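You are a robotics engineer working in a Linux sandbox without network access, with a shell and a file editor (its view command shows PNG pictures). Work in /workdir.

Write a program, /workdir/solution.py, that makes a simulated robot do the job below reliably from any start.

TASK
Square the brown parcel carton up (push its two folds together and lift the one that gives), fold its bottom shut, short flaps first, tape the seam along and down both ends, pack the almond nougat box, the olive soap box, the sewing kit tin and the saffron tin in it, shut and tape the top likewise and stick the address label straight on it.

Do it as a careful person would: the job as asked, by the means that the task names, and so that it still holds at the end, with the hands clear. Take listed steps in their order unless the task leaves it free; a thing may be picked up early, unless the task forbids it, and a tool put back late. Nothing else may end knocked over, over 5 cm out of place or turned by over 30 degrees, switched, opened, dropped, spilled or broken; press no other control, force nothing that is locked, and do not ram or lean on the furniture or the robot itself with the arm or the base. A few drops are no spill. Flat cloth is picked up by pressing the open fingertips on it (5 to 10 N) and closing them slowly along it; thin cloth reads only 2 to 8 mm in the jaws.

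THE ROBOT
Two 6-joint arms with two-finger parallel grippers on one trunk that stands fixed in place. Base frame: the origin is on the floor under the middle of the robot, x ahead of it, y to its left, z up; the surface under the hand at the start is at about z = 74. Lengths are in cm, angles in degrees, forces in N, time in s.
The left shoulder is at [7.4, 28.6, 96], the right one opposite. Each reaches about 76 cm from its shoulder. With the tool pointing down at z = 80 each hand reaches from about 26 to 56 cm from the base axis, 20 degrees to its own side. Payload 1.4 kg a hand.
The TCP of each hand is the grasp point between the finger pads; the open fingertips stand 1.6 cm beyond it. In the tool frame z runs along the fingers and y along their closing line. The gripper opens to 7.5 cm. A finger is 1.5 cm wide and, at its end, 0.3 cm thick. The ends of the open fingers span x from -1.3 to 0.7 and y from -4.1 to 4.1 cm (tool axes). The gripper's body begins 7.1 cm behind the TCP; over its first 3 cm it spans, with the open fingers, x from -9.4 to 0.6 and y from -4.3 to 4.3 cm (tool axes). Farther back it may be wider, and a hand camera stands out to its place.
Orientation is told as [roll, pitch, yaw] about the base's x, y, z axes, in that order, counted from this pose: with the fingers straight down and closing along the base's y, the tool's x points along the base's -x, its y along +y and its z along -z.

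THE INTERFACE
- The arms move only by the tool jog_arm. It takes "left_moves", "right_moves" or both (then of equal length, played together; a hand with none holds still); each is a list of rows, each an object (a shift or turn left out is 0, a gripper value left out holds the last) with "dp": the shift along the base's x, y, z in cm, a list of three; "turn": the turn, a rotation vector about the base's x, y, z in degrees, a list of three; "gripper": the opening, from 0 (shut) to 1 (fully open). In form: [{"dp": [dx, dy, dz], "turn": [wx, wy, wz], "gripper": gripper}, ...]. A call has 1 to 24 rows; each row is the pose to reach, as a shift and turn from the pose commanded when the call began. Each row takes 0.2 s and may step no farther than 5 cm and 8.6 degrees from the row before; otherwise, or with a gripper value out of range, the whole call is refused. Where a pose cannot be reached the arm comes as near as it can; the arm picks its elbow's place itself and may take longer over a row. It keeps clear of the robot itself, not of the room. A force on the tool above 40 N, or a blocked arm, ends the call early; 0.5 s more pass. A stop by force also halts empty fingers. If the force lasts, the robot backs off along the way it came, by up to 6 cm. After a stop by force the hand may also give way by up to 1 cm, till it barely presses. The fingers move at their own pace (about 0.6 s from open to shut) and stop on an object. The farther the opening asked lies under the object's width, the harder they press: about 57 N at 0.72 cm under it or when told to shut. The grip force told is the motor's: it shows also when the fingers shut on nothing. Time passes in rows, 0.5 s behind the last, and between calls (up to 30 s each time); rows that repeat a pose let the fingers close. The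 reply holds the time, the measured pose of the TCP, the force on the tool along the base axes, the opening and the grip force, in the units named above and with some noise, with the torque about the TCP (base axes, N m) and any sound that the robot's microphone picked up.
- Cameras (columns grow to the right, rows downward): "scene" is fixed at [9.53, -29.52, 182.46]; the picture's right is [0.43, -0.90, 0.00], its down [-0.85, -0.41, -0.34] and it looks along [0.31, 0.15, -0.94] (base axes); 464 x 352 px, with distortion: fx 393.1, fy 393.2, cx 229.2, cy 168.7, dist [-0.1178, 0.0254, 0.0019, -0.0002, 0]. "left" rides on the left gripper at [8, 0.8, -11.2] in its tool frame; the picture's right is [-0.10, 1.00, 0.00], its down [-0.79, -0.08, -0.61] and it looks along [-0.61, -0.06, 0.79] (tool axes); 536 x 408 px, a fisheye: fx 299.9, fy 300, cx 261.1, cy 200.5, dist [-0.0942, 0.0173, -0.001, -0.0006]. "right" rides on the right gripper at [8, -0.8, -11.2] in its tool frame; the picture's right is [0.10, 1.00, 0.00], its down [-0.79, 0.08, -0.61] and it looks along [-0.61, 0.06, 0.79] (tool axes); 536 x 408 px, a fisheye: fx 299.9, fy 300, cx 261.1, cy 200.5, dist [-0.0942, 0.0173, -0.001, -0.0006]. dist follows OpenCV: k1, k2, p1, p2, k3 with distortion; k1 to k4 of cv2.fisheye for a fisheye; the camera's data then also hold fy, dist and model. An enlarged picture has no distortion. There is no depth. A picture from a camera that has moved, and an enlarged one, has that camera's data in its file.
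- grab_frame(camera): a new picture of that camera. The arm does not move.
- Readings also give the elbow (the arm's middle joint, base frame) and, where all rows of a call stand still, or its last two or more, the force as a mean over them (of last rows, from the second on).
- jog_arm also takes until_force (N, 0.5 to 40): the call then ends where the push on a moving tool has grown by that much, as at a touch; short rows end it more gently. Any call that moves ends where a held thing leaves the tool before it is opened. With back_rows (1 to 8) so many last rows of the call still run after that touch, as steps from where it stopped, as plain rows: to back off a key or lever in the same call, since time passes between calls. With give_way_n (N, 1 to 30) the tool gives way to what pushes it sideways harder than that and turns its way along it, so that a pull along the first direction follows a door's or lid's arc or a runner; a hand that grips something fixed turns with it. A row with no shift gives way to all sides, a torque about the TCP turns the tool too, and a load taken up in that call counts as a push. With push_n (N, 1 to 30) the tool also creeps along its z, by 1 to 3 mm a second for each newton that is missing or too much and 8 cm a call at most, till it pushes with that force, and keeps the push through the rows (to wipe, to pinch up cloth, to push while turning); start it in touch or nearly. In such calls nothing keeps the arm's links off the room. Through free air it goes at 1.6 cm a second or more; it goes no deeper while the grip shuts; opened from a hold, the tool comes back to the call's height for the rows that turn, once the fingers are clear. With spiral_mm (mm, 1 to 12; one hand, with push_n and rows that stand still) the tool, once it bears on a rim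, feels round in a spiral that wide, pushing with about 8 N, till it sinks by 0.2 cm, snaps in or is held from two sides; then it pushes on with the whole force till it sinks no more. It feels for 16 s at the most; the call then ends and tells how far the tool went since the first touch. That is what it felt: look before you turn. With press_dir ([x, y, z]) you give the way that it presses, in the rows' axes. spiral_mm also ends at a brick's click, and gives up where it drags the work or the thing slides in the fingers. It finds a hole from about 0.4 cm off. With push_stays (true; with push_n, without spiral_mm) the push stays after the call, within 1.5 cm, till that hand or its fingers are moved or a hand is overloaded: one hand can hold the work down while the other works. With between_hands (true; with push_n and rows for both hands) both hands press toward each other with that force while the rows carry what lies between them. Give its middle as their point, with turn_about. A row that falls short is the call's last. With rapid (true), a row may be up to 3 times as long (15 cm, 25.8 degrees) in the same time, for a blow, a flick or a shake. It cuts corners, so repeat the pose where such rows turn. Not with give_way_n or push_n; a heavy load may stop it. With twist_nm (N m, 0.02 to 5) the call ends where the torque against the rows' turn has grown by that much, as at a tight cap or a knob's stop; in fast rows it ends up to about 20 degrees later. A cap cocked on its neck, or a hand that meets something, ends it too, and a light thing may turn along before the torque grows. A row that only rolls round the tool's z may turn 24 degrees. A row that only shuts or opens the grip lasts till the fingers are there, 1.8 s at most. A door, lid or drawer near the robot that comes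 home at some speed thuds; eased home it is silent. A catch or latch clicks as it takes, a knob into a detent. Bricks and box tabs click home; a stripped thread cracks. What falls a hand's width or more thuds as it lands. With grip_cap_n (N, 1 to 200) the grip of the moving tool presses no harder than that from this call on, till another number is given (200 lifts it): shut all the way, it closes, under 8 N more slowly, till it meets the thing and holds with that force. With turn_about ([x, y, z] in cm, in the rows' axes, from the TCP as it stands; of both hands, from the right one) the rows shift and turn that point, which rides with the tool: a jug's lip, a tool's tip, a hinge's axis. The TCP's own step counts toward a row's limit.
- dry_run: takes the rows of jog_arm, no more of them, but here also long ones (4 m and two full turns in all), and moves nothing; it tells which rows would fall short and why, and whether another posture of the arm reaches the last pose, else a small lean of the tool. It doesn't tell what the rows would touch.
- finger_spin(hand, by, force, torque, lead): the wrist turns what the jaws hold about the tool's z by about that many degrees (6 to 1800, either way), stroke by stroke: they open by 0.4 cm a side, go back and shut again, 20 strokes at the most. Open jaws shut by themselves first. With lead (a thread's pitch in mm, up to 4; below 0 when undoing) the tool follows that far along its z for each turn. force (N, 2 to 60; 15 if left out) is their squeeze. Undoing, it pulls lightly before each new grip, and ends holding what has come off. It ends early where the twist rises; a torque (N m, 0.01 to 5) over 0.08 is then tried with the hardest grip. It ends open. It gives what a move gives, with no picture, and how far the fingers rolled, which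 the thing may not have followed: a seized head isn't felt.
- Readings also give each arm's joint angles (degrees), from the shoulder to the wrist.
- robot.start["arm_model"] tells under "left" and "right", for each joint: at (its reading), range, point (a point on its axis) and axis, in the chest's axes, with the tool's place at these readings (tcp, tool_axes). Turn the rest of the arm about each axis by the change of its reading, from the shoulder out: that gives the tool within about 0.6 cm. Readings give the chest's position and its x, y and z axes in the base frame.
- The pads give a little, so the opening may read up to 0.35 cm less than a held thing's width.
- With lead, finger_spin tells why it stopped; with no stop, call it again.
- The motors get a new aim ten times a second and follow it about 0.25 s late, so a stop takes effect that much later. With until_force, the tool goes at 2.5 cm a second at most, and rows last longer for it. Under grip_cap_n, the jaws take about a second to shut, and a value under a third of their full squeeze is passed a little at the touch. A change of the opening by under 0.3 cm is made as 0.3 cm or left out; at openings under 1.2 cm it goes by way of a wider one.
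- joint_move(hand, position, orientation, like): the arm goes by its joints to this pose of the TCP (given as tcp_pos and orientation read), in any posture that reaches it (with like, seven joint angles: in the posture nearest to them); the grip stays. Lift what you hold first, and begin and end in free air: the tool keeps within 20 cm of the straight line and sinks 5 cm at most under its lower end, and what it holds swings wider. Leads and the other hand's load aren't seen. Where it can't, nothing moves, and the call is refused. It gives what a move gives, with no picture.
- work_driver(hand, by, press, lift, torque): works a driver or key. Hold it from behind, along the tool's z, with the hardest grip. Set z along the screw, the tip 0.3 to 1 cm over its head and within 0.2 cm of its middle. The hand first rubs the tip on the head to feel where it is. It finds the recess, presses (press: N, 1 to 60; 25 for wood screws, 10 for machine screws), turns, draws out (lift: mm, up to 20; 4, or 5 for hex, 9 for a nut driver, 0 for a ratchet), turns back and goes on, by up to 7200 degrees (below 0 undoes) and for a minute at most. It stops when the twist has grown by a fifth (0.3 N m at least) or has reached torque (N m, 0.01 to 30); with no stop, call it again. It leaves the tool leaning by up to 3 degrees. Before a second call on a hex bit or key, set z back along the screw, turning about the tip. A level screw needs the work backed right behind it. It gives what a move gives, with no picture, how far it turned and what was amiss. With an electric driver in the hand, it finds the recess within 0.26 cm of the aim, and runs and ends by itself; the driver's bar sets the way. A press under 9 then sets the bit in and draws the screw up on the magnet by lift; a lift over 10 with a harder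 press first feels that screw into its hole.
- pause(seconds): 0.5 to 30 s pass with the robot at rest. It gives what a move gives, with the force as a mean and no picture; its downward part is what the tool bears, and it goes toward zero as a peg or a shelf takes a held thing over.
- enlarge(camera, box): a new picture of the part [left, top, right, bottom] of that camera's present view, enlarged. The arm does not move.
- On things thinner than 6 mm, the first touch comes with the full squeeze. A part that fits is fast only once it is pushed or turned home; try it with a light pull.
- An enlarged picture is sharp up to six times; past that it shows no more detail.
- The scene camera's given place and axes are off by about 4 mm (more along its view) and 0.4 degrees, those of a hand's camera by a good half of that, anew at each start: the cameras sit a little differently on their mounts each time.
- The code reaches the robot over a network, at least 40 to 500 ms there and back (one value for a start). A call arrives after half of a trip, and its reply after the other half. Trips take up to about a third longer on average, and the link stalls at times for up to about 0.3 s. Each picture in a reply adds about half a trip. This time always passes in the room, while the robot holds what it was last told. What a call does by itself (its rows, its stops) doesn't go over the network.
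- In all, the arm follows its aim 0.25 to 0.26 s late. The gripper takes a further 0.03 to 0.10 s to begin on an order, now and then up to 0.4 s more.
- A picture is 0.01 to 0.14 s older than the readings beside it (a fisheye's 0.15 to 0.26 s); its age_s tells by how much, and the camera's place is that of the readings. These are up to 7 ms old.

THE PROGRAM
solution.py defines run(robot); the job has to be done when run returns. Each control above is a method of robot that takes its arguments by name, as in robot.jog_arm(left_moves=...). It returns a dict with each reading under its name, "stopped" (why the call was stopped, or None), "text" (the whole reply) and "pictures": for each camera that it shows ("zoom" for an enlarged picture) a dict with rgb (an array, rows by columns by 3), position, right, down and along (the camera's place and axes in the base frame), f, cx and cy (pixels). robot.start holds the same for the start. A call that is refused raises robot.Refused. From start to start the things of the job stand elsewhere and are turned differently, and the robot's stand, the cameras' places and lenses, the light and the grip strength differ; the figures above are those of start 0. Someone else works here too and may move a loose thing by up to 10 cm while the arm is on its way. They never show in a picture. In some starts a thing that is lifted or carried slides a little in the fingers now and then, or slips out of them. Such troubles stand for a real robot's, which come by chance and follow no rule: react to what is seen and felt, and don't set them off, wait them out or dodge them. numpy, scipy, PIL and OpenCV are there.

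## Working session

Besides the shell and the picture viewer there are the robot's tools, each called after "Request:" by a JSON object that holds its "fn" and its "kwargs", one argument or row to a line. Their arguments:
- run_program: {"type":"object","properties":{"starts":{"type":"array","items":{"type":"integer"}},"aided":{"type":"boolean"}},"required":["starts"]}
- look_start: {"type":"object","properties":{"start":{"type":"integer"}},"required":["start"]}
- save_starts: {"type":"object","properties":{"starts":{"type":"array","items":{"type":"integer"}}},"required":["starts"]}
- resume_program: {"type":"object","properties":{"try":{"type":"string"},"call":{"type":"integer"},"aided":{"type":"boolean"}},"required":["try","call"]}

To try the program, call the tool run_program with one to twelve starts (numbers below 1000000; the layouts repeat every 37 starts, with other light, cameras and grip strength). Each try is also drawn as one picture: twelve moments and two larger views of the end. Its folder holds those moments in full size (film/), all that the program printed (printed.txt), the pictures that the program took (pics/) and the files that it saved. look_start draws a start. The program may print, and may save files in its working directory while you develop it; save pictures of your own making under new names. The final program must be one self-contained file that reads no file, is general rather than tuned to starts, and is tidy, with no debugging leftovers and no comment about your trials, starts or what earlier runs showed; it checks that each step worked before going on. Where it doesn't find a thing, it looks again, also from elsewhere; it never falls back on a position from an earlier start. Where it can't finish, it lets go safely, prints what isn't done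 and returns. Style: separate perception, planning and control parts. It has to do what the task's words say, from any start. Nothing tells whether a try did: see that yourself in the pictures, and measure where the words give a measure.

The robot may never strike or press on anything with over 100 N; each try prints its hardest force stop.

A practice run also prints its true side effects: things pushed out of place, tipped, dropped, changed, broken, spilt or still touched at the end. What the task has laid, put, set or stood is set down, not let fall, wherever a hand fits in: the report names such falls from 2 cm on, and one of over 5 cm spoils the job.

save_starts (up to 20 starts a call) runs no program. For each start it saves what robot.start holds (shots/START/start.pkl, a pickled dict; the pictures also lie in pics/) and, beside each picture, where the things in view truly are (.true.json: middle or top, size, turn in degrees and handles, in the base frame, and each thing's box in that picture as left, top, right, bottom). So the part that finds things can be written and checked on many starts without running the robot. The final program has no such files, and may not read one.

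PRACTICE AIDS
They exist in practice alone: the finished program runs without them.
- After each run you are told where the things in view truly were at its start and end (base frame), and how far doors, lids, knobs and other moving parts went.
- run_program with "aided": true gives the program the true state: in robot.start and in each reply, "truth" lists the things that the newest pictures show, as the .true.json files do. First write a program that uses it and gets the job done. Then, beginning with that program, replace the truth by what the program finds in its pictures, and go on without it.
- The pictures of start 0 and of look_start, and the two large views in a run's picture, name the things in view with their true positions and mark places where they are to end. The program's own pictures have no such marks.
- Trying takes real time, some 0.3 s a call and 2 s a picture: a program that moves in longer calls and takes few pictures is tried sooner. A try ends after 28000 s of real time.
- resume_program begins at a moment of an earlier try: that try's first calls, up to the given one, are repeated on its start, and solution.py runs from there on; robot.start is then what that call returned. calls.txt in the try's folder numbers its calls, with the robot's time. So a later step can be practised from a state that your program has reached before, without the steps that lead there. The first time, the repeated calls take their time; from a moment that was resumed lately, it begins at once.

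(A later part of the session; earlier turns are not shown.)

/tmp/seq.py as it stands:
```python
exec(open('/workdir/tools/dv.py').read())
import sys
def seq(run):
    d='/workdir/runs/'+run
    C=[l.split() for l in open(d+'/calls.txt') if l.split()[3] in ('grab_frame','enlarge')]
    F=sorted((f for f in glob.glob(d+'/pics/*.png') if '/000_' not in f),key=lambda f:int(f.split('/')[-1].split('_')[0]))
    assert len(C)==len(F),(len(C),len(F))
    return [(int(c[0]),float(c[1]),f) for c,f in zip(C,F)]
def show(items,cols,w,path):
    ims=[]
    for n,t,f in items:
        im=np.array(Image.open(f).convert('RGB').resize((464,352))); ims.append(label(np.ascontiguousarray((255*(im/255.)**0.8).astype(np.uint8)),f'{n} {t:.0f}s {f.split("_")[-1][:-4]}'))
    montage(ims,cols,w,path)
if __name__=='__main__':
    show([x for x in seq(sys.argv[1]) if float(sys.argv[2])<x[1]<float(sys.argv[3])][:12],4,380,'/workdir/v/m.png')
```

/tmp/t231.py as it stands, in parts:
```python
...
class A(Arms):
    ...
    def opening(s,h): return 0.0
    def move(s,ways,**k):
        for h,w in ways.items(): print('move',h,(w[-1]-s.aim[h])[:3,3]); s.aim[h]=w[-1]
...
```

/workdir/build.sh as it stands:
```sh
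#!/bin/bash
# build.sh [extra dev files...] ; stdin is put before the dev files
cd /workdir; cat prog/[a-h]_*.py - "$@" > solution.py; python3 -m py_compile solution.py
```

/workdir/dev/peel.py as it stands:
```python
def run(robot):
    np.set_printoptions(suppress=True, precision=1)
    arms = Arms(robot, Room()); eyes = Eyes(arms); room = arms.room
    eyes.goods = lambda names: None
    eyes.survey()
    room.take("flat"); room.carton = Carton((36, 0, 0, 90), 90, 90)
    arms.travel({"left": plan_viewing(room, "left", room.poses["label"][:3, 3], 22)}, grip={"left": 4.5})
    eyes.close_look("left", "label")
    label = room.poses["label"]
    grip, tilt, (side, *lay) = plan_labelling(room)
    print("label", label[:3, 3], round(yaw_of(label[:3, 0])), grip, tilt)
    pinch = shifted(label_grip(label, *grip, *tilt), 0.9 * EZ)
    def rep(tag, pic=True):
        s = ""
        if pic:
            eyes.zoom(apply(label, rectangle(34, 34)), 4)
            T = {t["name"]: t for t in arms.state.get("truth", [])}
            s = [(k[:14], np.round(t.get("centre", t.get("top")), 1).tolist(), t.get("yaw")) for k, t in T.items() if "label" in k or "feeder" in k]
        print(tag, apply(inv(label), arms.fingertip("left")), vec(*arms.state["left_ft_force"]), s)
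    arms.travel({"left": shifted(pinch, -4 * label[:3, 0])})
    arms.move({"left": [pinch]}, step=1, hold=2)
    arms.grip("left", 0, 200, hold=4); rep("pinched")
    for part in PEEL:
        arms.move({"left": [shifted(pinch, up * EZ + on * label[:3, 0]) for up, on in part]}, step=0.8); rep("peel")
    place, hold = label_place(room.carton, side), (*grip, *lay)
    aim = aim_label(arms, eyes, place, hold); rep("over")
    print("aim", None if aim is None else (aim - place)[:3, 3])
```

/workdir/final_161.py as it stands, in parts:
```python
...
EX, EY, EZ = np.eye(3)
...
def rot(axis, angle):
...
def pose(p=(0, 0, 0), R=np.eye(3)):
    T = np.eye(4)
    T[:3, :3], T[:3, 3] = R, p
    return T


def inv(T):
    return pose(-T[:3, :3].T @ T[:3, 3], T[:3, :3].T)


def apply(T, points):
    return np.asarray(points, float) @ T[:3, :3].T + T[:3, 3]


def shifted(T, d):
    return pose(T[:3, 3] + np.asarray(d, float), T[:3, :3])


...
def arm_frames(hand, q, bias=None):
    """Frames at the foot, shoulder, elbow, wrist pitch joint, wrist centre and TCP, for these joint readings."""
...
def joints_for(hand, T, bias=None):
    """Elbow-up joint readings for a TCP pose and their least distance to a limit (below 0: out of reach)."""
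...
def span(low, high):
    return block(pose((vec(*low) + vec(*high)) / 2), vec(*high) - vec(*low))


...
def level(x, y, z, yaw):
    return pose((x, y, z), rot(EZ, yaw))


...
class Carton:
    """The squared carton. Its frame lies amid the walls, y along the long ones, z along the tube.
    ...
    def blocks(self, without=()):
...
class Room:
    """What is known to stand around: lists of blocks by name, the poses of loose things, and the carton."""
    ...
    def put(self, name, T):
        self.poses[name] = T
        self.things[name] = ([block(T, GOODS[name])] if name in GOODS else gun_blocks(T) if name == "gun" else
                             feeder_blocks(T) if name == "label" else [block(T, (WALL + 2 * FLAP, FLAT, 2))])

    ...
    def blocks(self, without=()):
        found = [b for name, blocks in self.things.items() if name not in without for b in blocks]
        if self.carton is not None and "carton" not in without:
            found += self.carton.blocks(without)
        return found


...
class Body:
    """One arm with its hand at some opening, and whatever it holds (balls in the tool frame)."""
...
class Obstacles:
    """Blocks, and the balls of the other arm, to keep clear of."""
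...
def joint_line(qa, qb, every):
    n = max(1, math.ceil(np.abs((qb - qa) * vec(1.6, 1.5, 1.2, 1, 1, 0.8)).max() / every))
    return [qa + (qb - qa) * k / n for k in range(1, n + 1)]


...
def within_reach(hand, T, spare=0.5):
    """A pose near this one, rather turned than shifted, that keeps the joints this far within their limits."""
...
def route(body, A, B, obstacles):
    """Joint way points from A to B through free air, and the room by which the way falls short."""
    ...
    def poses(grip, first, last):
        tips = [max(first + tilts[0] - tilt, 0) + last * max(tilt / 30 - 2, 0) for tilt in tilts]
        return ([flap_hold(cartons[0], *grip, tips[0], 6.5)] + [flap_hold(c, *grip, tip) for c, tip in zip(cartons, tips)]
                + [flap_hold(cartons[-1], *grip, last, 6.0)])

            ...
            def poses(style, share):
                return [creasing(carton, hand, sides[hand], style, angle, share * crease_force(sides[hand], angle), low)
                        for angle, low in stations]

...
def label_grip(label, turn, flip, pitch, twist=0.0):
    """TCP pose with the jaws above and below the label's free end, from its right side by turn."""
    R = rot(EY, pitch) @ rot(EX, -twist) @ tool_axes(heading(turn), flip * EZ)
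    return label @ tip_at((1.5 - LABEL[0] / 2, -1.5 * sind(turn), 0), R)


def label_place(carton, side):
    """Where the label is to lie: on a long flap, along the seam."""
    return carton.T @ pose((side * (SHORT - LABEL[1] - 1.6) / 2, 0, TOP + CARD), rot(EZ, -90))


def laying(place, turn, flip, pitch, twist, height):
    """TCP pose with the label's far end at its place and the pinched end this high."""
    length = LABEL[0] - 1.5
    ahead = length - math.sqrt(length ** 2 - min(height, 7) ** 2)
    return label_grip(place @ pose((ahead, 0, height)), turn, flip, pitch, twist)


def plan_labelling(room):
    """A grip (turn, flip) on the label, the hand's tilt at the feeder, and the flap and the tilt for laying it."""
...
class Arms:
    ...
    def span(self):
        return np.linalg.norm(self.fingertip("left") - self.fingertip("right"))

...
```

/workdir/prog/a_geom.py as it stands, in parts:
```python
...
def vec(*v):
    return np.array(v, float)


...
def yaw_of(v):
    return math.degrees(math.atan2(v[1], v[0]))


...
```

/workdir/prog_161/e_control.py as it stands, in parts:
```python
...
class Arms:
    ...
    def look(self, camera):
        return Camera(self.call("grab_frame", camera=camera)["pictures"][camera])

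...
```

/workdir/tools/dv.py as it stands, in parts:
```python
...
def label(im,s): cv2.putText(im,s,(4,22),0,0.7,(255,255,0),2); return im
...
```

Request:
{"fn": "run_program", "kwargs": {
  "starts": [305,319],
  "aided": true
}}

```text
start 305: the program ran to its end; ended at 140 s after 70 calls; force stops 0; side effects: parcel label is still touched; picture: runs/162_start305/film.png
truly, at the start (base frame, cm): brown parcel carton middle [43.9, -1.9, 74.2], turned -86.0 degrees; almond nougat box middle [34.4, -49.7, 75.3], turned 109.0 degrees; brown parcel carton inside top [39.4, -2.2, 82.8], turned -86.0 degrees; olive soap box middle [52.8, -48.6, 75.7], turned -166.0 degrees; sewing kit tin middle [40.9, -35.6, 75.2], turned -76.0 degrees; saffron tin middle [62.1, -41.5, 75.2], turned -94.0 degrees; address label middle [46.7, 39.0, 81.5], turned -98.0 degrees; label feeder middle [49.3, 38.6, 77.7], turned -98.0 degrees; brown parcel carton back bottom flap middle [35.7, -19.5, 75.2], turned to 0.0 degrees (shut 90.0, open 0.0); brown parcel carton back wall middle [45.1, -18.8, 75.2], turned to 178.0 degrees (shut 90.0, open 0.0); red tape gun middle [47.7, 20.4, 76.9], turned -2.0 degrees; brown parcel carton back top flap middle [54.5, -18.1, 75.2], turned to 0.0 degrees (shut 90.0, open 0.0); brown parcel carton front bottom flap middle [34.5, -2.5, 74.2], turned to 0.0 degrees (shut 90.0, open 0.0); softener insert middle [42.5, -58.6, 75.9], turned -87.0 degrees; brown parcel carton left bottom flap middle [34.7, 1.0, 74.9], turned to 0.0 degrees (shut 90.0, open 0.0); brown parcel carton left wall middle [43.6, 1.6, 74.9], turned to 2.0 degrees (shut 90.0, open 0.0)
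truly, at the end (base frame, cm): brown parcel carton middle [43.9, -1.9, 74.2], turned -86.0 degrees; almond nougat box middle [34.4, -49.7, 75.3], turned 109.0 degrees; brown parcel carton inside top [39.4, -2.2, 82.8], turned -86.0 degrees; olive soap box middle [52.8, -48.6, 75.7], turned -166.0 degrees; sewing kit tin middle [40.9, -35.6, 75.2], turned -76.0 degrees; saffron tin middle [62.1, -41.5, 75.2], turned -94.0 degrees; address label middle [40.0, -0.4, 91.0], turned -179.0 degrees; brown parcel carton left bottom flap middle [34.7, 1.0, 74.9], turned to 0.0 degrees (shut 90.0, open 0.0); brown parcel carton left wall middle [43.6, 1.6, 74.9], turned to 2.0 degrees (shut 90.0, open 0.0); brown parcel carton front bottom flap middle [34.5, -2.5, 74.2], turned to 0.0 degrees (shut 90.0, open 0.0); brown parcel carton left top flap middle [52.6, 2.3, 74.9], turned to 0.0 degrees (shut 90.0, open 0.0); brown parcel carton front top flap middle [53.3, -1.2, 74.2], turned to 0.0 degrees (shut 90.0, open 0.0); red tape gun middle [47.7, 20.4, 76.9], turned -2.0 degrees; brown parcel carton back bottom flap middle [35.7, -19.5, 75.2], turned to 0.0 degrees (shut 90.0, open 0.0); brown parcel carton back wall middle [45.1, -18.8, 75.2], turned to 178.0 degrees (shut 90.0, open 0.0); brown parcel carton right bottom flap middle [36.4, -23.0, 74.5], turned to -0.0 degrees (shut 90.0, open 0.0)
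truly, parts that move: brown parcel carton back bottom flap turns from 90 (shut) to 0 (open) degrees: 0 at the start, 0 to 0 on the way, 0 at the end; brown parcel carton back wall turns from 90 (shut) to 0 (open) degrees: 178 at the start, 178 to 178 on the way, 178 at the end; brown parcel carton back top flap turns from 90 (shut) to 0 (open) degrees: 0 at the start, 0 to 0 on the way, 0 at the end; brown parcel carton front bottom flap turns from 90 (shut) to 0 (open) degrees: 0 at the start, 0 to 0 on the way, 0 at the end; brown parcel carton left bottom flap turns from 90 (shut) to 0 (open) degrees: 0 at the start, 0 to 0 on the way, 0 at the end; brown parcel carton left wall turns from 90 (shut) to 0 (open) degrees: 2 at the start, 2 to 2 on the way, 2 at the end; brown parcel carton left top flap turns from 90 (shut) to 0 (open) degrees: 0 at the start, 0 to 0 on the way, 0 at the end; brown parcel carton front top flap turns from 90 (shut) to 0 (open) degrees: 0 at the start, 0 to 0 on the way, 0 at the end
label [46.8 39.3 81.5] -8 (65, -1) (30, 0)
pinched [-4.2 -1.4  1.1] [-1.8  0.5  0.9] [('address label', [46.9, 38.9, 82.4], -98.0), ('label feeder', [49.3, 38.6, 77.7], -98.0)]
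peel [-5.2 -1.4  5.9] [ 1.3 -0.5 -0.7] [('address label', [45.0, 39.3, 84.8], -98.0), ('label feeder', [49.3, 38.6, 77.7], -98.0)]
peel [-4.3 -1.4 11.7] [ 0.1  0.9 -1.1] [('address label', [45.5, 39.1, 90.4], -98.0), ('label feeder', [49.3, 38.6, 77.7], -98.0)]
over [ -2.5 -38.4  13.3] [ 0.9 -0.1 -0.3] [('address label', [40.0, -0.4, 91.0], -179.0)]
aim [-0.5 -0.   0. ]

start 319: the program ran to its end; ended at 175 s after 74 calls; force stops 0; side effects: none; picture: runs/162_start319/film.png
truly, at the start (base frame, cm): brown parcel carton middle [51.3, 7.4, 74.2], turned -90.0 degrees; almond nougat box middle [50.6, -30.8, 75.3], turned 77.0 degrees; brown parcel carton inside top [46.9, 7.4, 82.8], turned -90.0 degrees; olive soap box middle [37.9, -41.2, 75.7], turned -57.0 degrees; sewing kit tin middle [34.8, -22.1, 75.2], turned 20.0 degrees; saffron tin middle [62.6, -39.6, 75.2], turned 32.0 degrees; address label middle [39.9, 42.9, 81.5], turned -82.0 degrees; label feeder middle [42.5, 43.3, 77.7], turned -82.0 degrees; softener insert middle [42.5, -53.6, 75.9], turned -87.0 degrees; drawer front panel middle [38.3, -70.0, 77.6], turned -90.0 degrees; red tape gun middle [52.1, 27.4, 76.9], turned -1.0 degrees; liquid detergent gate middle [55.0, -54.0, 76.8], turned -85.0 degrees; brown parcel carton left bottom flap middle [42.3, 10.8, 74.9], turned to 0.0 degrees (shut 90.0, open 0.0); brown parcel carton front bottom flap middle [41.9, 7.3, 74.2], turned to 0.0 degrees (shut 90.0, open 0.0); soap drawer body middle [54.6, -70.0, 76.4], turned -90.0 degrees; brown parcel carton left wall middle [51.3, 10.9, 74.9], turned to 2.0 degrees (shut 90.0, open 0.0)
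truly, at the end (base frame, cm): brown parcel carton middle [51.3, 7.4, 74.2], turned -90.0 degrees; almond nougat box middle [50.6, -30.8, 75.3], turned 77.0 degrees; brown parcel carton inside top [46.9, 7.4, 82.8], turned -90.0 degrees; olive soap box middle [37.9, -41.2, 75.7], turned -57.0 degrees; sewing kit tin middle [34.8, -22.1, 75.2], turned 20.0 degrees; saffron tin middle [62.6, -39.6, 75.2], turned 32.0 degrees; address label middle [40.5, 43.4, 81.5], turned -81.0 degrees; brown parcel carton front bottom flap middle [41.9, 7.3, 74.2], turned to 0.0 degrees (shut 90.0, open 0.0); brown parcel carton left bottom flap middle [42.3, 10.8, 74.9], turned to 0.0 degrees (shut 90.0, open 0.0); brown parcel carton back bottom flap middle [42.1, -9.7, 75.2], turned to 0.0 degrees (shut 90.0, open 0.0); brown parcel carton left wall middle [51.3, 10.9, 74.9], turned to 2.0 degrees (shut 90.0, open 0.0); brown parcel carton back wall middle [51.4, -9.6, 75.2], turned to 178.0 degrees (shut 90.0, open 0.0); brown parcel carton left top flap middle [60.3, 11.0, 74.9], turned to 0.0 degrees (shut 90.0, open 0.0); brown parcel carton front top flap middle [60.7, 7.5, 74.2], turned to 0.0 degrees (shut 90.0, open 0.0); brown parcel carton back top flap middle [60.8, -9.5, 75.2], turned to 0.0 degrees (shut 90.0, open 0.0); red tape gun middle [52.1, 27.4, 76.9], turned -1.0 degrees
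truly, parts that move: brown parcel carton left bottom flap turns from 90 (shut) to 0 (open) degrees: 0 at the start, 0 to 0 on the way, 0 at the end; brown parcel carton front bottom flap turns from 90 (shut) to 0 (open) degrees: 0 at the start, 0 to 0 on the way, 0 at the end; brown parcel carton left wall turns from 90 (shut) to 0 (open) degrees: 2 at the start, 2 to 2 on the way, 2 at the end; brown parcel carton left top flap turns from 90 (shut) to 0 (open) degrees: 0 at the start, 0 to 0 on the way, 0 at the end; brown parcel carton front top flap turns from 90 (shut) to 0 (open) degrees: 0 at the start, 0 to 0 on the way, 0 at the end; brown parcel carton back bottom flap turns from 90 (shut) to 0 (open) degrees: 0 at the start, 0 to 0 on the way, 0 at the end; brown parcel carton back wall turns from 90 (shut) to 0 (open) degrees: 178 at the start, 178 to 178 on the way, 178 at the end; brown parcel carton right bottom flap turns from 90 (shut) to 0 (open) degrees: -0 at the start, -0 to -0 on the way, -0 at the end
label [39.7 43.1 81.5] 7 (35, 1) (40, 10)
pinched [-4.5 -0.7  0.9] [-2.1 -1.5  0.6] [('address label', [40.5, 43.4, 81.5], -81.0), ('label feeder', [42.5, 43.3, 77.7], -82.0)]
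peel [-5.4 -0.7  5.6] [ 0.1 -0.2 -1.3] [('address label', [40.5, 43.4, 81.5], -81.0), ('label feeder', [42.5, 43.3, 77.7], -82.0)]
peel [-4.2 -0.8 11.6] [-0.7 -0.2 -0.8] [('address label', [40.5, 43.4, 81.5], -81.0), ('label feeder', [42.5, 43.3, 77.7], -82.0)]
over [-14.  -39.9  13.2] [0.8 0.2 0. ] [('address label', [40.5, 43.4, 81.5], -81.0)]
aim None
```

```bash
cd /workdir; cp solution.py dev/peel_162.py; cp final_161.py solution.py; sed -n 66,200p prog/e_control.py; grep -n "^def route" -A48 prog/d_plan.py; sed -n 1,12p runs/162_start305/calls.txt | head -3; tail -22 runs/162_start305/calls.txt; tail -22 runs/162_start319/calls.txt
```

```text
    def wait(self, seconds):
        while seconds >= 0.5:
            self.call("pause", seconds=min(seconds, 30))
            seconds -= 30

    def bearing(self, hand, T, loads=()):
        """The command that holds the hand at T with what it carries, and with these further loads."""
        carried = [] if self.weight[hand] is None else [(self.weight[hand][0] * EZ, apply(T, self.weight[hand][1]))]
        return exerting(hand, T, carried + list(loads))

    def play(self, rows, grip=None, **options):
        """Send rows of poses, as many for each hand. Returns None, or why the arms stopped short."""
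        for first in range(0, len(next(iter(rows.values()))), 24):
            moves = {}
            for hand, poses in rows.items():
                A, *read = (as_read(hand, T) for T in (self.aim[hand], *poses[first:first + 24]))
                jaws = {"gripper": grip[hand] / 7.5} if grip and hand in grip else {}
                moves[hand + "_moves"] = [dict(dp=(T - A)[:3, 3].tolist(), turn=rotvec((T @ inv(A))[:3, :3]).tolist(), **jaws)
                                          for T in read]
            reply = self.call("jog_arm", **moves, **options)
            stop = reply["stopped"] or next((key for key in reply if "out of reach" in key), None)
            for hand, poses in rows.items():
                self.aim[hand] = self.bearing(hand, self.at(hand)) if stop else poses[first:first + 24][-1]
            if stop:
                return stop
        return None

    def move(self, ways, step=3.0, turn=6.0, hold=1, grip=None, **options):
        """Go through way points, a list for each hand, on straight lines and in step with each other."""
        rows = {hand: [] for hand in ways}
        last = {hand: self.aim[hand] for hand in ways}
        for k in range(max(len(way) for way in ways.values())):
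            goal = {hand: within_reach(hand, way[min(k, len(way) - 1)]) for hand, way in ways.items()}
            count = max(1, *(math.ceil(max(d / step, a / turn) - 1e-6) for d, a in
                             (apart(last[hand], goal[hand]) for hand in ways)))
            for hand in ways:
                rows[hand] += [blend(last[hand], goal[hand], (i + 1) / count) for i in range(count)]
            last = goal
        return self.play({hand: rows[hand] + [last[hand]] * hold for hand in ways}, grip, **options)

    def grip(self, hand, opening, force=200, hold=2):
        self.move({hand: [self.aim[hand]]}, hold=hold, grip={hand: opening}, grip_cap_n=force)

    def holds(self, hand, width):
        """Whether the jaws stand as they would on a thing this wide."""
        return max(width - 0.45, width / 2) < self.opening(hand) < width + 0.45

    def carrying(self, hand, balls=None, weight=None):
        """Note the shape and the weight (N, and where it acts) of what a hand has taken up, or that it is empty."""
        self.held[hand], self.weight[hand] = balls, weight

    def park(self, *hands):
        goals = {hand: self.rests[hand] for hand in hands or HANDS if apart(self.aim[hand], self.rests[hand])[0] > 2}
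        if goals:
            self.travel(goals)

    def make_way(self, hand, poses):
        """Take the other arm, if it is parked, out of the way of these poses."""
        idle, taken = other(hand), np.vstack([self.body(hand).at(T) for T in poses])
        if apart(self.aim[idle], self.rests[idle])[0] < 2 and arms_gap(taken, self.balls(idle)) < 2:
            self.travel({idle: plan_aside(self.room, idle, self.at(idle), taken)})

    def travel(self, goals, grip=None, without=()):
        """Bring hands to these poses through free air, round whatever is in the way."""
        for attempt in range(3):
            stop = None
            for ways in self.schedule(goals, grip or {}, without):
                ways = {hand: [self.bearing(hand, arm_frames(hand, q)[-1]) for q in way] for hand, way in ways.items()}
                slow = any(self.weight[hand] for hand in ways)
                stop = stop or self.move(ways, step=3.5 if slow else 4.3, turn=5.0 if slow else 7.5, grip=grip)
            if stop is None or all(np.less(apart(self.bearing(hand, self.at(hand)), T), (3, 9)).all()
                                   or np.less(apart(self.at(hand), T), (3, 9)).all() for hand, T in goals.items()):
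                return self.true_up(goals)
            self.part(goals)
        raise Failure("an arm cannot get to where it is needed")

    def part(self, hands):
        """If the arms stand too close to pass each other, take these hands straight away from the other arm."""
        for hand in hands:
            away = max((unit(vec(*way)) for way in itertools.product((-1, 0, 1), (-1, 0, 1), (0.3, 1))),
                       key=lambda way: arms_gap(self.balls(hand) + (*(2 * way), 0), self.balls(other(hand))))
            if arms_gap(self.balls(hand), self.balls(other(hand))) < 2:
                self.move({hand: [shifted(self.aim[hand], 3 * away)]}, step=1.5)

    def true_up(self, goals):
        """In free air: take up what the readings still differ from these poses."""
        gaps = {hand: apart(self.at(hand), T) for hand, T in goals.items()}
        astray = [hand for hand, (distance, angle) in gaps.items() if distance > 0.7 or angle > 2.5]
        for hand in astray:
            self.aim[hand] = self.bearing(hand, self.at(hand))
        if astray:
            self.move({hand: [self.bearing(hand, goals[hand])] for hand in astray})

    def schedule(self, goals, grip, without):
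        """Joint rows for the hands: together if they stay apart, else one after the other."""
        bodies = {hand: self.body(hand, max(self.opening(hand), grip.get(hand, 0))) for hand in HANDS}
        blocks, plans = self.room.blocks(without), []
        for order in itertools.permutations(goals):
            stands, ways, worst = {hand: self.at(hand) for hand in HANDS}, {}, 0.0
            for hand in order:
                obstacles = Obstacles(blocks, bodies[other(hand)].at(stands[other(hand)]))
                nodes, lack = route(bodies[hand], stands[hand], goals[hand], obstacles)
                ways[hand] = [q for qa, qb in zip(nodes, nodes[1:]) for q in joint_line(qa, qb, 6.5) + [qb]][:-1]
                stands[hand], worst = goals[hand], max(worst, lack)
            plans.append((worst, ways))
            if worst < 0.3:
                break
        ways = min(plans, key=lambda plan: plan[0])[1]
        if len(ways) == 2:
            count = max(len(way) for way in ways.values())
            even = {hand: [way[math.ceil((k + 1) * len(way) / count) - 1] for k in range(count)]
                    for hand, way in ways.items()}
            if all(arms_gap(bodies["left"].at_joints(a), bodies["right"].at_joints(b)) > 2
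                   for a, b in zip(even["left"], even["right"])):
                return [even]
        return [{hand: way} for hand, way in ways.items()]
170:def route(body, A, B, obstacles):
171-    """Joint way points from A to B through free air, and the room by which the way falls short."""
172-    hand = body.hand
173-    poses = [A, B]
174-    for T in (A, B):
175-        back = T @ pose((0, 0, -7))
176-        poses += [within_reach(hand, each, 5) for each in (back, shifted(back, 10 * EZ), *(shifted(T, up * EZ) for up in (6, 13, 22)))]
177-    side = -MIRROR[hand]
178-    poses += [rest_pose(hand)] + [pose((x, side * y, z), down(side * (y - 30), lean))
179-                                  for x, y, z, lean in ((36, 28, 100, 10), (38, 26, 112, 55), (42, 8, 112, 55))]
180-    solved = [joints_for(hand, T) for T in poses]
181-    nodes = [np.clip(q, JOINT_LOW, JOINT_HIGH) for k, (q, spare) in enumerate(solved) if k < 2 or spare > 1]
182-    ends = [(T[:3, 3], body.room(q, obstacles)) for T, q in zip((A, B), nodes)]
183-
184-    def lack(qa, qb):
185-        worst = 0.0
186-        for q in joint_line(qa, qb, 4.0):
187-            tcp = arm_frames(hand, q)[-1][:3, 3]
188-            wanted = min([3.5] + [gap - 0.4 + 0.12 * np.linalg.norm(tcp - p) for p, gap in ends])
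189-            worst = max(worst, wanted - body.room(q, obstacles))
190-        return worst
191-
192-    lacks = {}
193-    costs = np.array([[np.abs(qa - qb).max() + 0.3 * np.abs(qa - qb).sum() + 5 for qb in nodes] for qa in nodes])
194-    while True:
195-        before = dijkstra(costs, indices=0, return_predecessors=True)[1]
196-        way = [1]
197-        while way[0] != 0:
198-            way.insert(0, before[way[0]])
199-        edges = list(zip(way, way[1:]))
200-        unknown = [edge for edge in edges if edge not in lacks]
201-        if not unknown:
202-            return [nodes[k] for k in way], max(lacks[edge] for edge in edges)
203-        for i, j in unknown:
204-            lacks[i, j] = lacks[j, i] = lack(nodes[i], nodes[j])
205-            costs[i, j] = costs[j, i] = costs[i, j] + 400 * lacks[i, j] + 1000 * (lacks[i, j] > 1)
1 0.1 s grab_frame
2 5.1 s jog_arm
3 5.2 s enlarge
49 89.0 s grab_frame
50 94.5 s jog_arm
51 99.2 s jog_arm
52 99.3 s enlarge
53 109.8 s enlarge
54 110.3 s grab_frame
55 110.4 s enlarge
56 110.8 s enlarge
57 115.0 s jog_arm
58 115.1 s grab_frame
59 121.0 s jog_arm
60 125.2 s jog_arm
61 127.0 s jog_arm
62 128.9 s jog_arm
63 129.0 s enlarge
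64 131.4 s jog_arm
65 131.4 s enlarge
66 133.9 s jog_arm
67 133.9 s enlarge
68 138.8 s jog_arm
69 138.8 s enlarge
70 139.7 s enlarge
53 124.8 s jog_arm
54 125.2 s enlarge
55 136.2 s enlarge
56 137.2 s grab_frame
57 137.8 s enlarge
58 138.6 s enlarge
59 143.3 s jog_arm
60 143.7 s grab_frame
61 149.1 s jog_arm
62 151.2 s jog_arm
63 152.8 s jog_arm
64 153.2 s enlarge
65 156.1 s jog_arm
66 156.5 s enlarge
67 159.4 s jog_arm
68 159.7 s enlarge
69 163.9 s jog_arm
70 164.2 s enlarge
71 171.0 s jog_arm
72 172.7 s jog_arm
73 173.1 s grab_frame
74 174.5 s enlarge
```

```bash
cd /workdir; export OMP_NUM_THREADS=1 OPENBLAS_NUM_THREADS=1; cat > /tmp/s1.py <<'E'
exec(open('/tmp/seq.py').read().split("if __name__")[0])
a=seq('162_start305'); b=seq('162_start319')
print([(x[0],x[2][-13:]) for x in a[-8:]],[(x[0],x[2][-13:]) for x in b[-8:]])
show(a[-6:]+b[-7:-1],3,520,'/workdir/v/m.png')
E
python /tmp/s1.py
```

```text
[(55, '/071_zoom.png'), (56, '/072_zoom.png'), (58, '/074_left.png'), (63, '/081_zoom.png'), (65, '/083_zoom.png'), (67, '/085_zoom.png'), (69, '/088_zoom.png'), (70, '/089_zoom.png')] [(58, '/078_zoom.png'), (60, '/080_left.png'), (64, '/085_zoom.png'), (66, '/087_zoom.png'), (68, '/090_zoom.png'), (70, '/092_zoom.png'), (73, '096_right.png'), (74, '/097_zoom.png')]
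```

View /workdir/v/m.png

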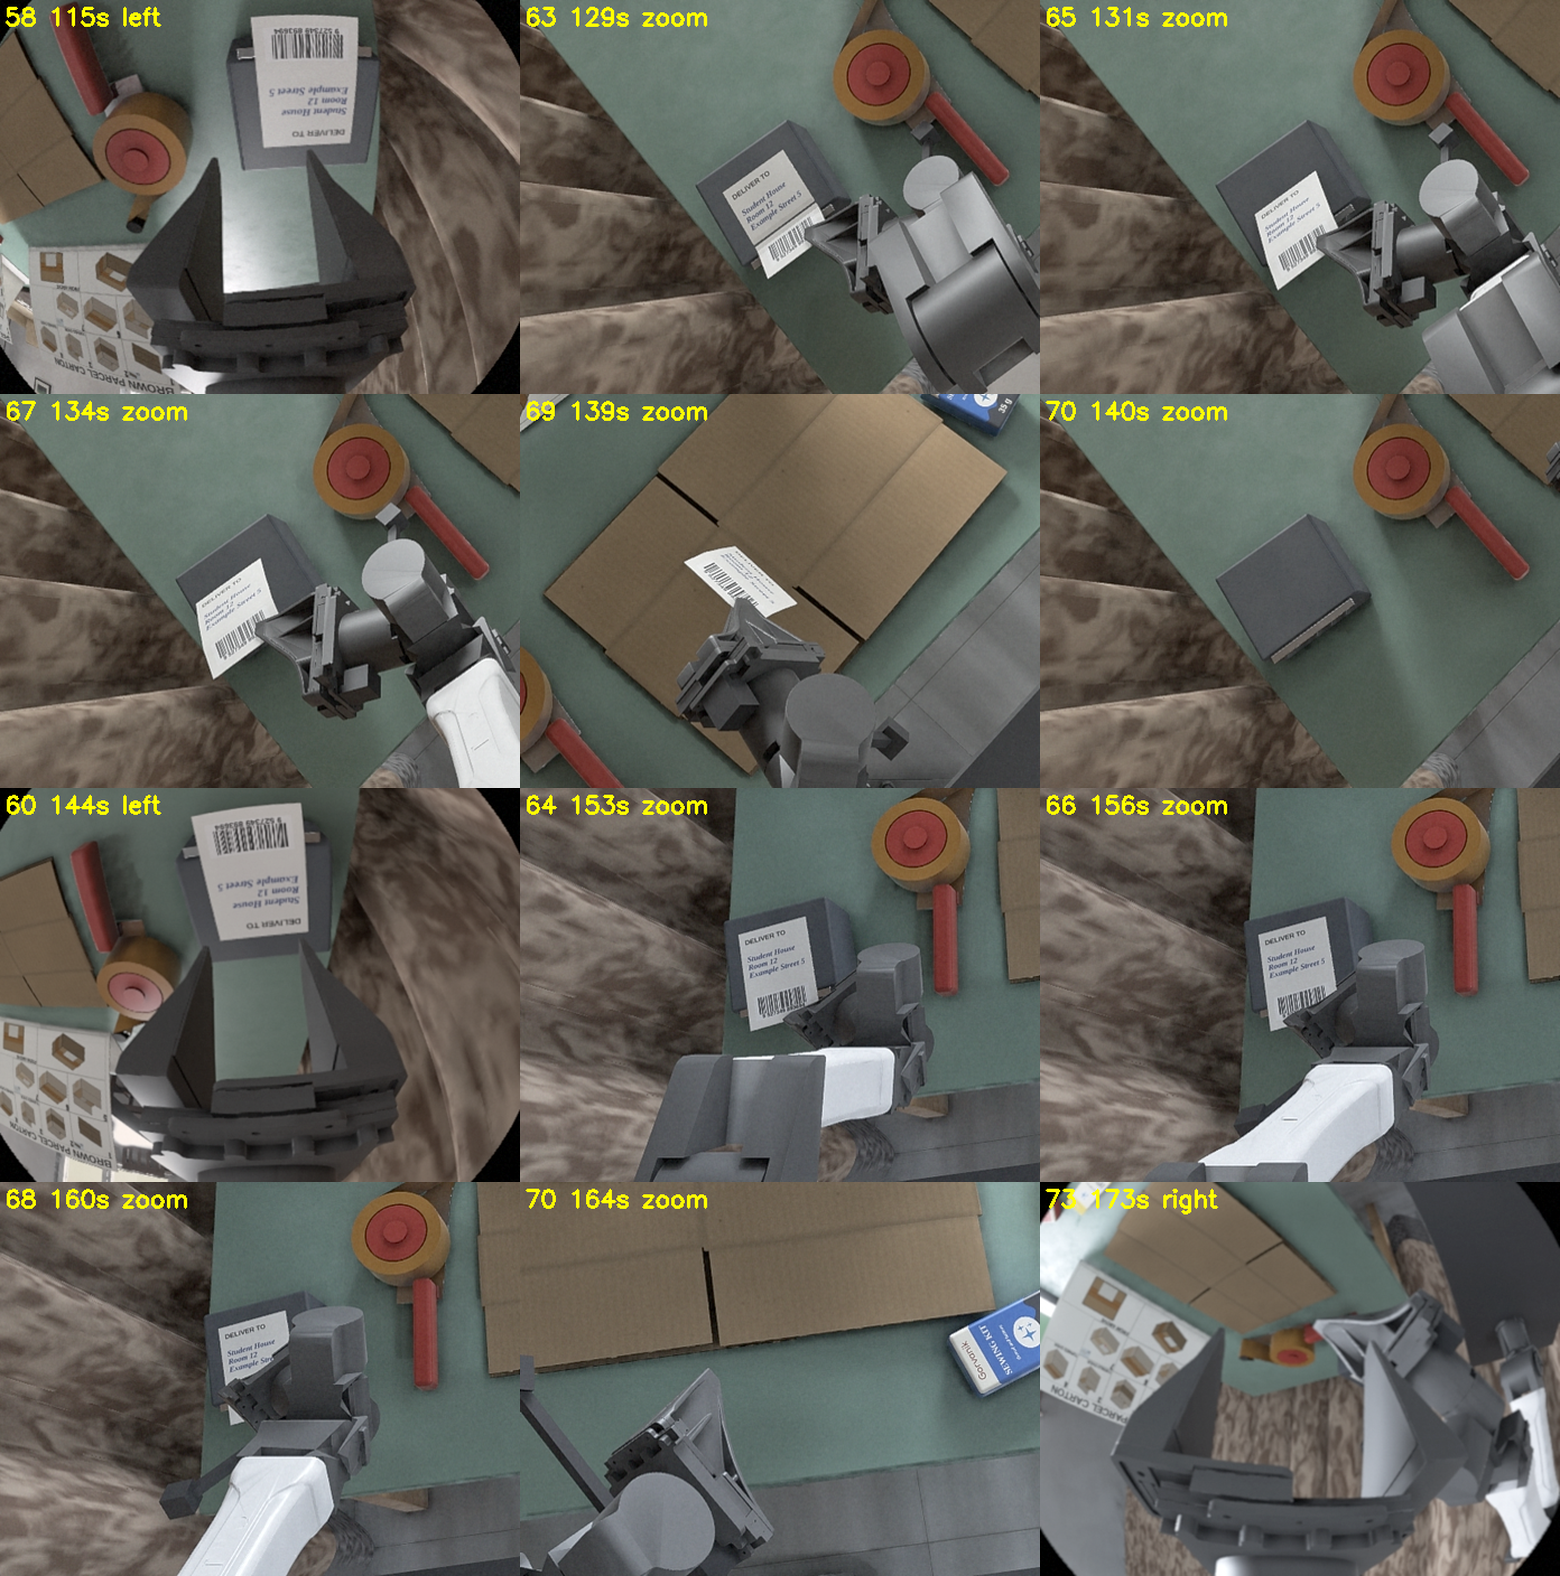

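```bash
cd /workdir; export OMP_NUM_THREADS=1 OPENBLAS_NUM_THREADS=1; cat > /tmp/r.py <<'E'
import sys
exec(open('/workdir/final_161.py').read())
np.set_printoptions(suppress=True, precision=1, linewidth=200)
case=int(sys.argv[1])
L,G,C=[((46.8,39.3,-8),(47.7,20.4,-2),(35,2)),((46.8,39.3,-8),(47.7,20.4,-2),(39,4)),((39.8,43.1,7),(52.1,27.4,-1),(40,5)),((39.8,43.1,7),(52.1,27.4,-1),(44,6))][case]
room=Room(); room.put('label',level(L[0],L[1],81.5,L[2])); room.put('gun',level(G[0],G[1],76.9,G[2])@pose((0,0,0),rot(EX,90)))
room.things['wall']=[span((-40,G[1]+25,60),(120,100,170))]
room.carton=Carton((*C,0,90),90,90)
grip,tilt,(side,*lay)=plan_labelling(room); label=room.poses['label']
pinch=shifted(label_grip(label,*grip,*tilt),0.9*EZ)
A=shifted(pinch,11*EZ); B=laying(label_place(room.carton,side),*grip,*lay,10)
body=Body('left',0.0); nodes,lack=route(body,A,B,Obstacles(room.blocks()))
way=[q for qa,qb in zip(nodes,nodes[1:]) for q in joint_line(qa,qb,6.5)+[qb]]
print(case,grip,tilt,side,lay,'nodes',len(nodes),'lack',round(lack,1),len(way))
print(' peel joints',[ (joints_for('left',within_reach('left',shifted(pinch,u*EZ)))[0].round().tolist(), round(joints_for('left',shifted(pinch,u*EZ))[1])) for u in (0,11)])
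for q in way[::2]:
    T=arm_frames('left',q)[-1]; Lb=T@inv(pinch)@label
    print('  tip',apply(T,(0,0,1.6)),'label x',Lb[:3,0],'gap',round(body.room(q,Obstacles(room.things['label'])),1))
E
for i in 0 1 2 3; do python /tmp/r.py $i > /tmp/r$i.txt 2>&1 & done; wait; cat /tmp/r[0-3].txt
```

```text
0 (65, -1) (30, 0) 1 [50, 0] nodes 2 lack 0.0 11
 peel joints [([11.0, 36.0, 155.0, -67.0, 157.0, 94.0], 12), ([11.0, 1.0, 152.0, -30.0, 157.0, 94.0], 15)]
  tip [43.8 35.  93.1] label x [ 1.  -0.3 -0. ] gap 11.2
  tip [45.  27.8 93.1] label x [ 0.8 -0.5 -0.1] gap 12.6
  tip [44.7 20.4 93.3] label x [ 0.7 -0.7 -0.2] gap 14.5
  tip [42.9 13.1 93.8] label x [ 0.4 -0.9 -0.3] gap 14.8
  tip [39.7  6.3 94.5] label x [ 0.1 -0.9 -0.3] gap 15.0
  tip [37.6  3.1 94.9] label x [ 0.  -0.9 -0.3] gap 15.2
1 (65, 1) (0, 10) -1 [30, 10] nodes 2 lack 0.0 14
 peel joints [([16.0, 47.0, 139.0, -67.0, 161.0, -59.0], 17), ([16.0, 19.0, 141.0, -41.0, 161.0, -59.0], 17)]
  tip [42.8 36.1 93.6] label x [ 1.  -0.2 -0. ] gap 11.6
  tip [43.3 30.8 94.1] label x [ 0.9 -0.4 -0.1] gap 12.1
  tip [43.1 25.4 94.5] label x [ 0.8 -0.6 -0.2] gap 12.2
  tip [42.  20.  94.8] label x [ 0.6 -0.7 -0.3] gap 12.6
  tip [40.  14.9 95. ] label x [ 0.4 -0.8 -0.4] gap 13.1
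  tip [37.2 10.  95.2] label x [ 0.2 -0.9 -0.4] gap 13.8
  tip [33.7  5.5 95.3] label x [ 0.  -0.9 -0.5] gap 13.7
2 (50, 1) (30, 0) -1 [50, 10] nodes 2 lack 0.0 13
 peel joints [([14.0, 35.0, 151.0, -44.0, 156.0, -64.0], 16), ([14.0, 4.0, 148.0, -10.0, 156.0, -64.0], 19)]
  tip [36.9 39.3 93.5] label x [ 1.  0. -0.] gap 9.5
  tip [39.1 34.  93.5] label x [ 1.  -0.2 -0.1] gap 11.3
  tip [40.3 28.2 93.7] label x [ 0.9 -0.5 -0.2] gap 13.3
  tip [40.3 22.  93.9] label x [ 0.7 -0.7 -0.3] gap 13.8
  tip [39.2 15.6 94.4] label x [ 0.5 -0.8 -0.3] gap 13.8
  tip [36.7  9.4 94.9] label x [ 0.2 -0.9 -0.3] gap 13.8
  tip [35.   6.5 95.3] label x [ 0.1 -0.9 -0.3] gap 13.8
3 (50, 1) (30, 0) -1 [40, 10] nodes 2 lack 0.0 10
 peel joints [([14.0, 35.0, 151.0, -44.0, 156.0, -64.0], 16), ([14.0, 4.0, 148.0, -10.0, 156.0, -64.0], 19)]
  tip [37.5 38.9 93.1] label x [ 1.  -0.  -0.1] gap 10.0
  tip [40.6 32.3 92.7] label x [ 0.9 -0.4 -0.1] gap 12.1
  tip [42.2 24.5 92.9] label x [ 0.7 -0.7 -0.2] gap 13.9
  tip [41.7 16.  93.7] label x [ 0.4 -0.9 -0.2] gap 14.0
  tip [39.   7.5 95.3] label x [ 0.1 -1.  -0.2] gap 14.0
```

```bash
cd /workdir; export OMP_NUM_THREADS=1 OPENBLAS_NUM_THREADS=1; cat > /tmp/s2.py <<'E'
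exec(open('/tmp/seq.py').read().split("if __name__")[0])
items=[]
for s in (302,304,305,307,311,318,319,322,325,328,332):
    a=seq(f'161_start{s}'); k=max(i for i,x in enumerate(a) if x[2].endswith('left.png'))
    items.append((s,a[k+1][1],a[k+1][2]))
show(items,4,400,'/workdir/v/m.png')
E
python /tmp/s2.py
```

```text
(no output)
```

View /workdir/v/m.png

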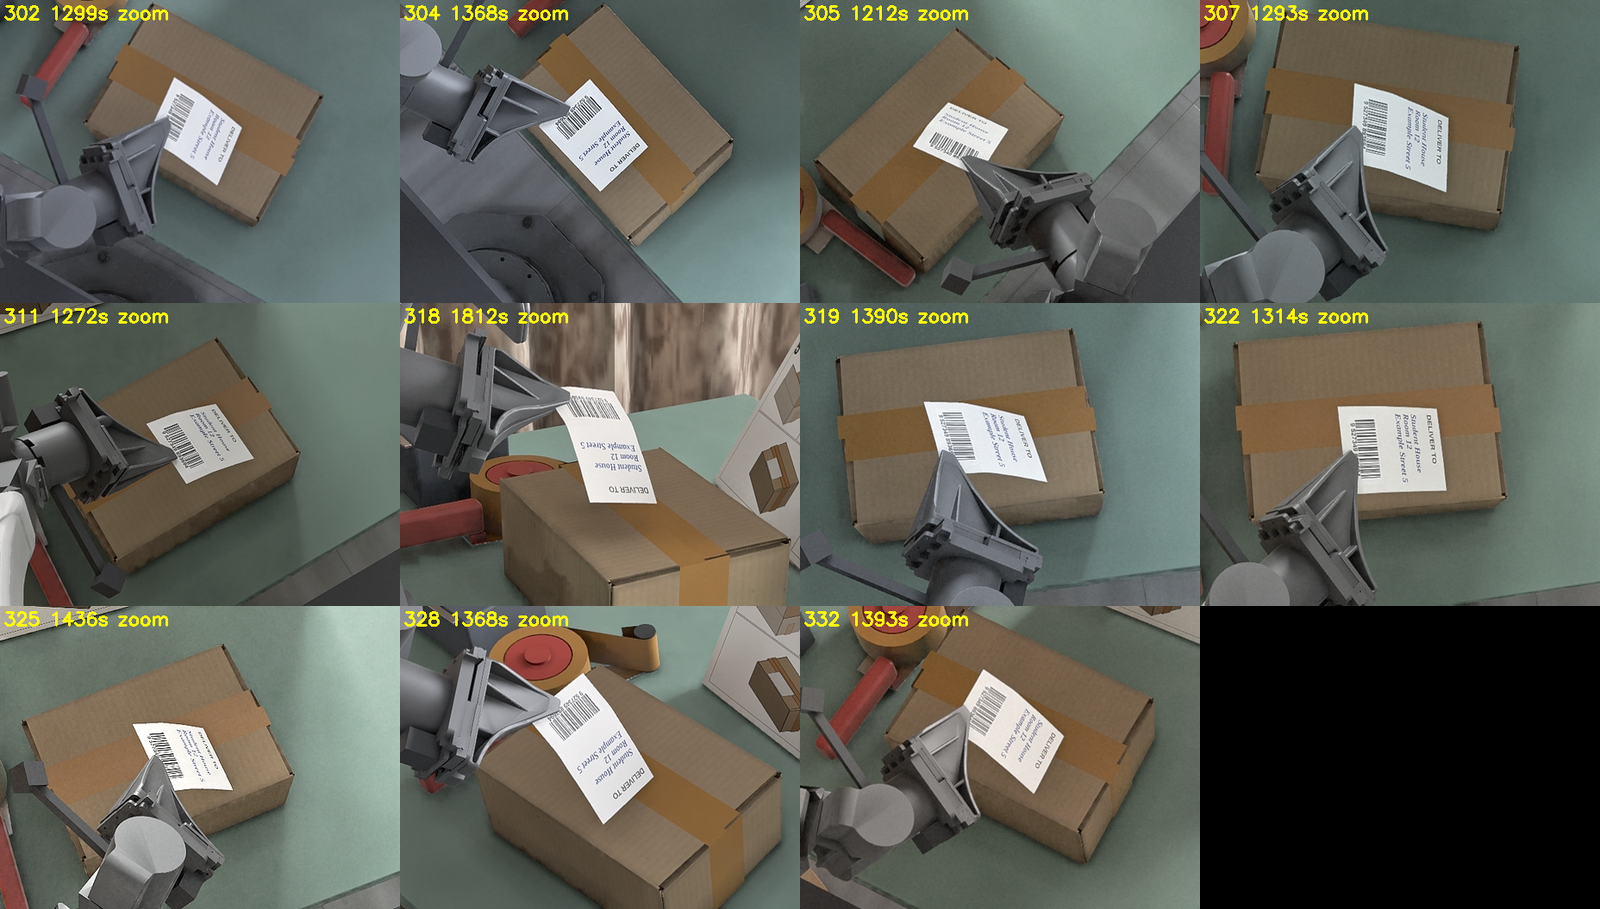

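```bash
cd /workdir; python - <<'E'
s=open('dev/peel.py').read()
s=s.replace('room.carton = Carton((36, 0, 0, 90), 90, 90)','room.carton = Carton((39, 4, 0, 90), 90, 90)')
s=s.replace('''    print("label", label''','''    grip, tilt, (side, *lay) = ((65, 1), (0, 10), (-1, 30, 10)) if yaw_of(label[:3, 0]) < 0 else ((50, 1), (30, 0), (-1, 50, 10))
    print("label", label''')
s=s.replace('''vec(*arms.state["left_ft_force"]), s)''','''vec(*arms.state["left_ft_force"]), arms.opening("left"), s)''')
s=s.replace('''    arms.move({"left": [pinch]}, step=1, hold=2)
''','''    arms.move({"left": [pinch]}, step=1, hold=2); rep("at", False); eyes.look("left")
''')
open('dev/peel.py','w').write(s)
E
echo "PEEL=[((1.5,-1),(5,-1),(11,0))]" | ./build.sh dev/peel.py
```

```text
(no output)
```

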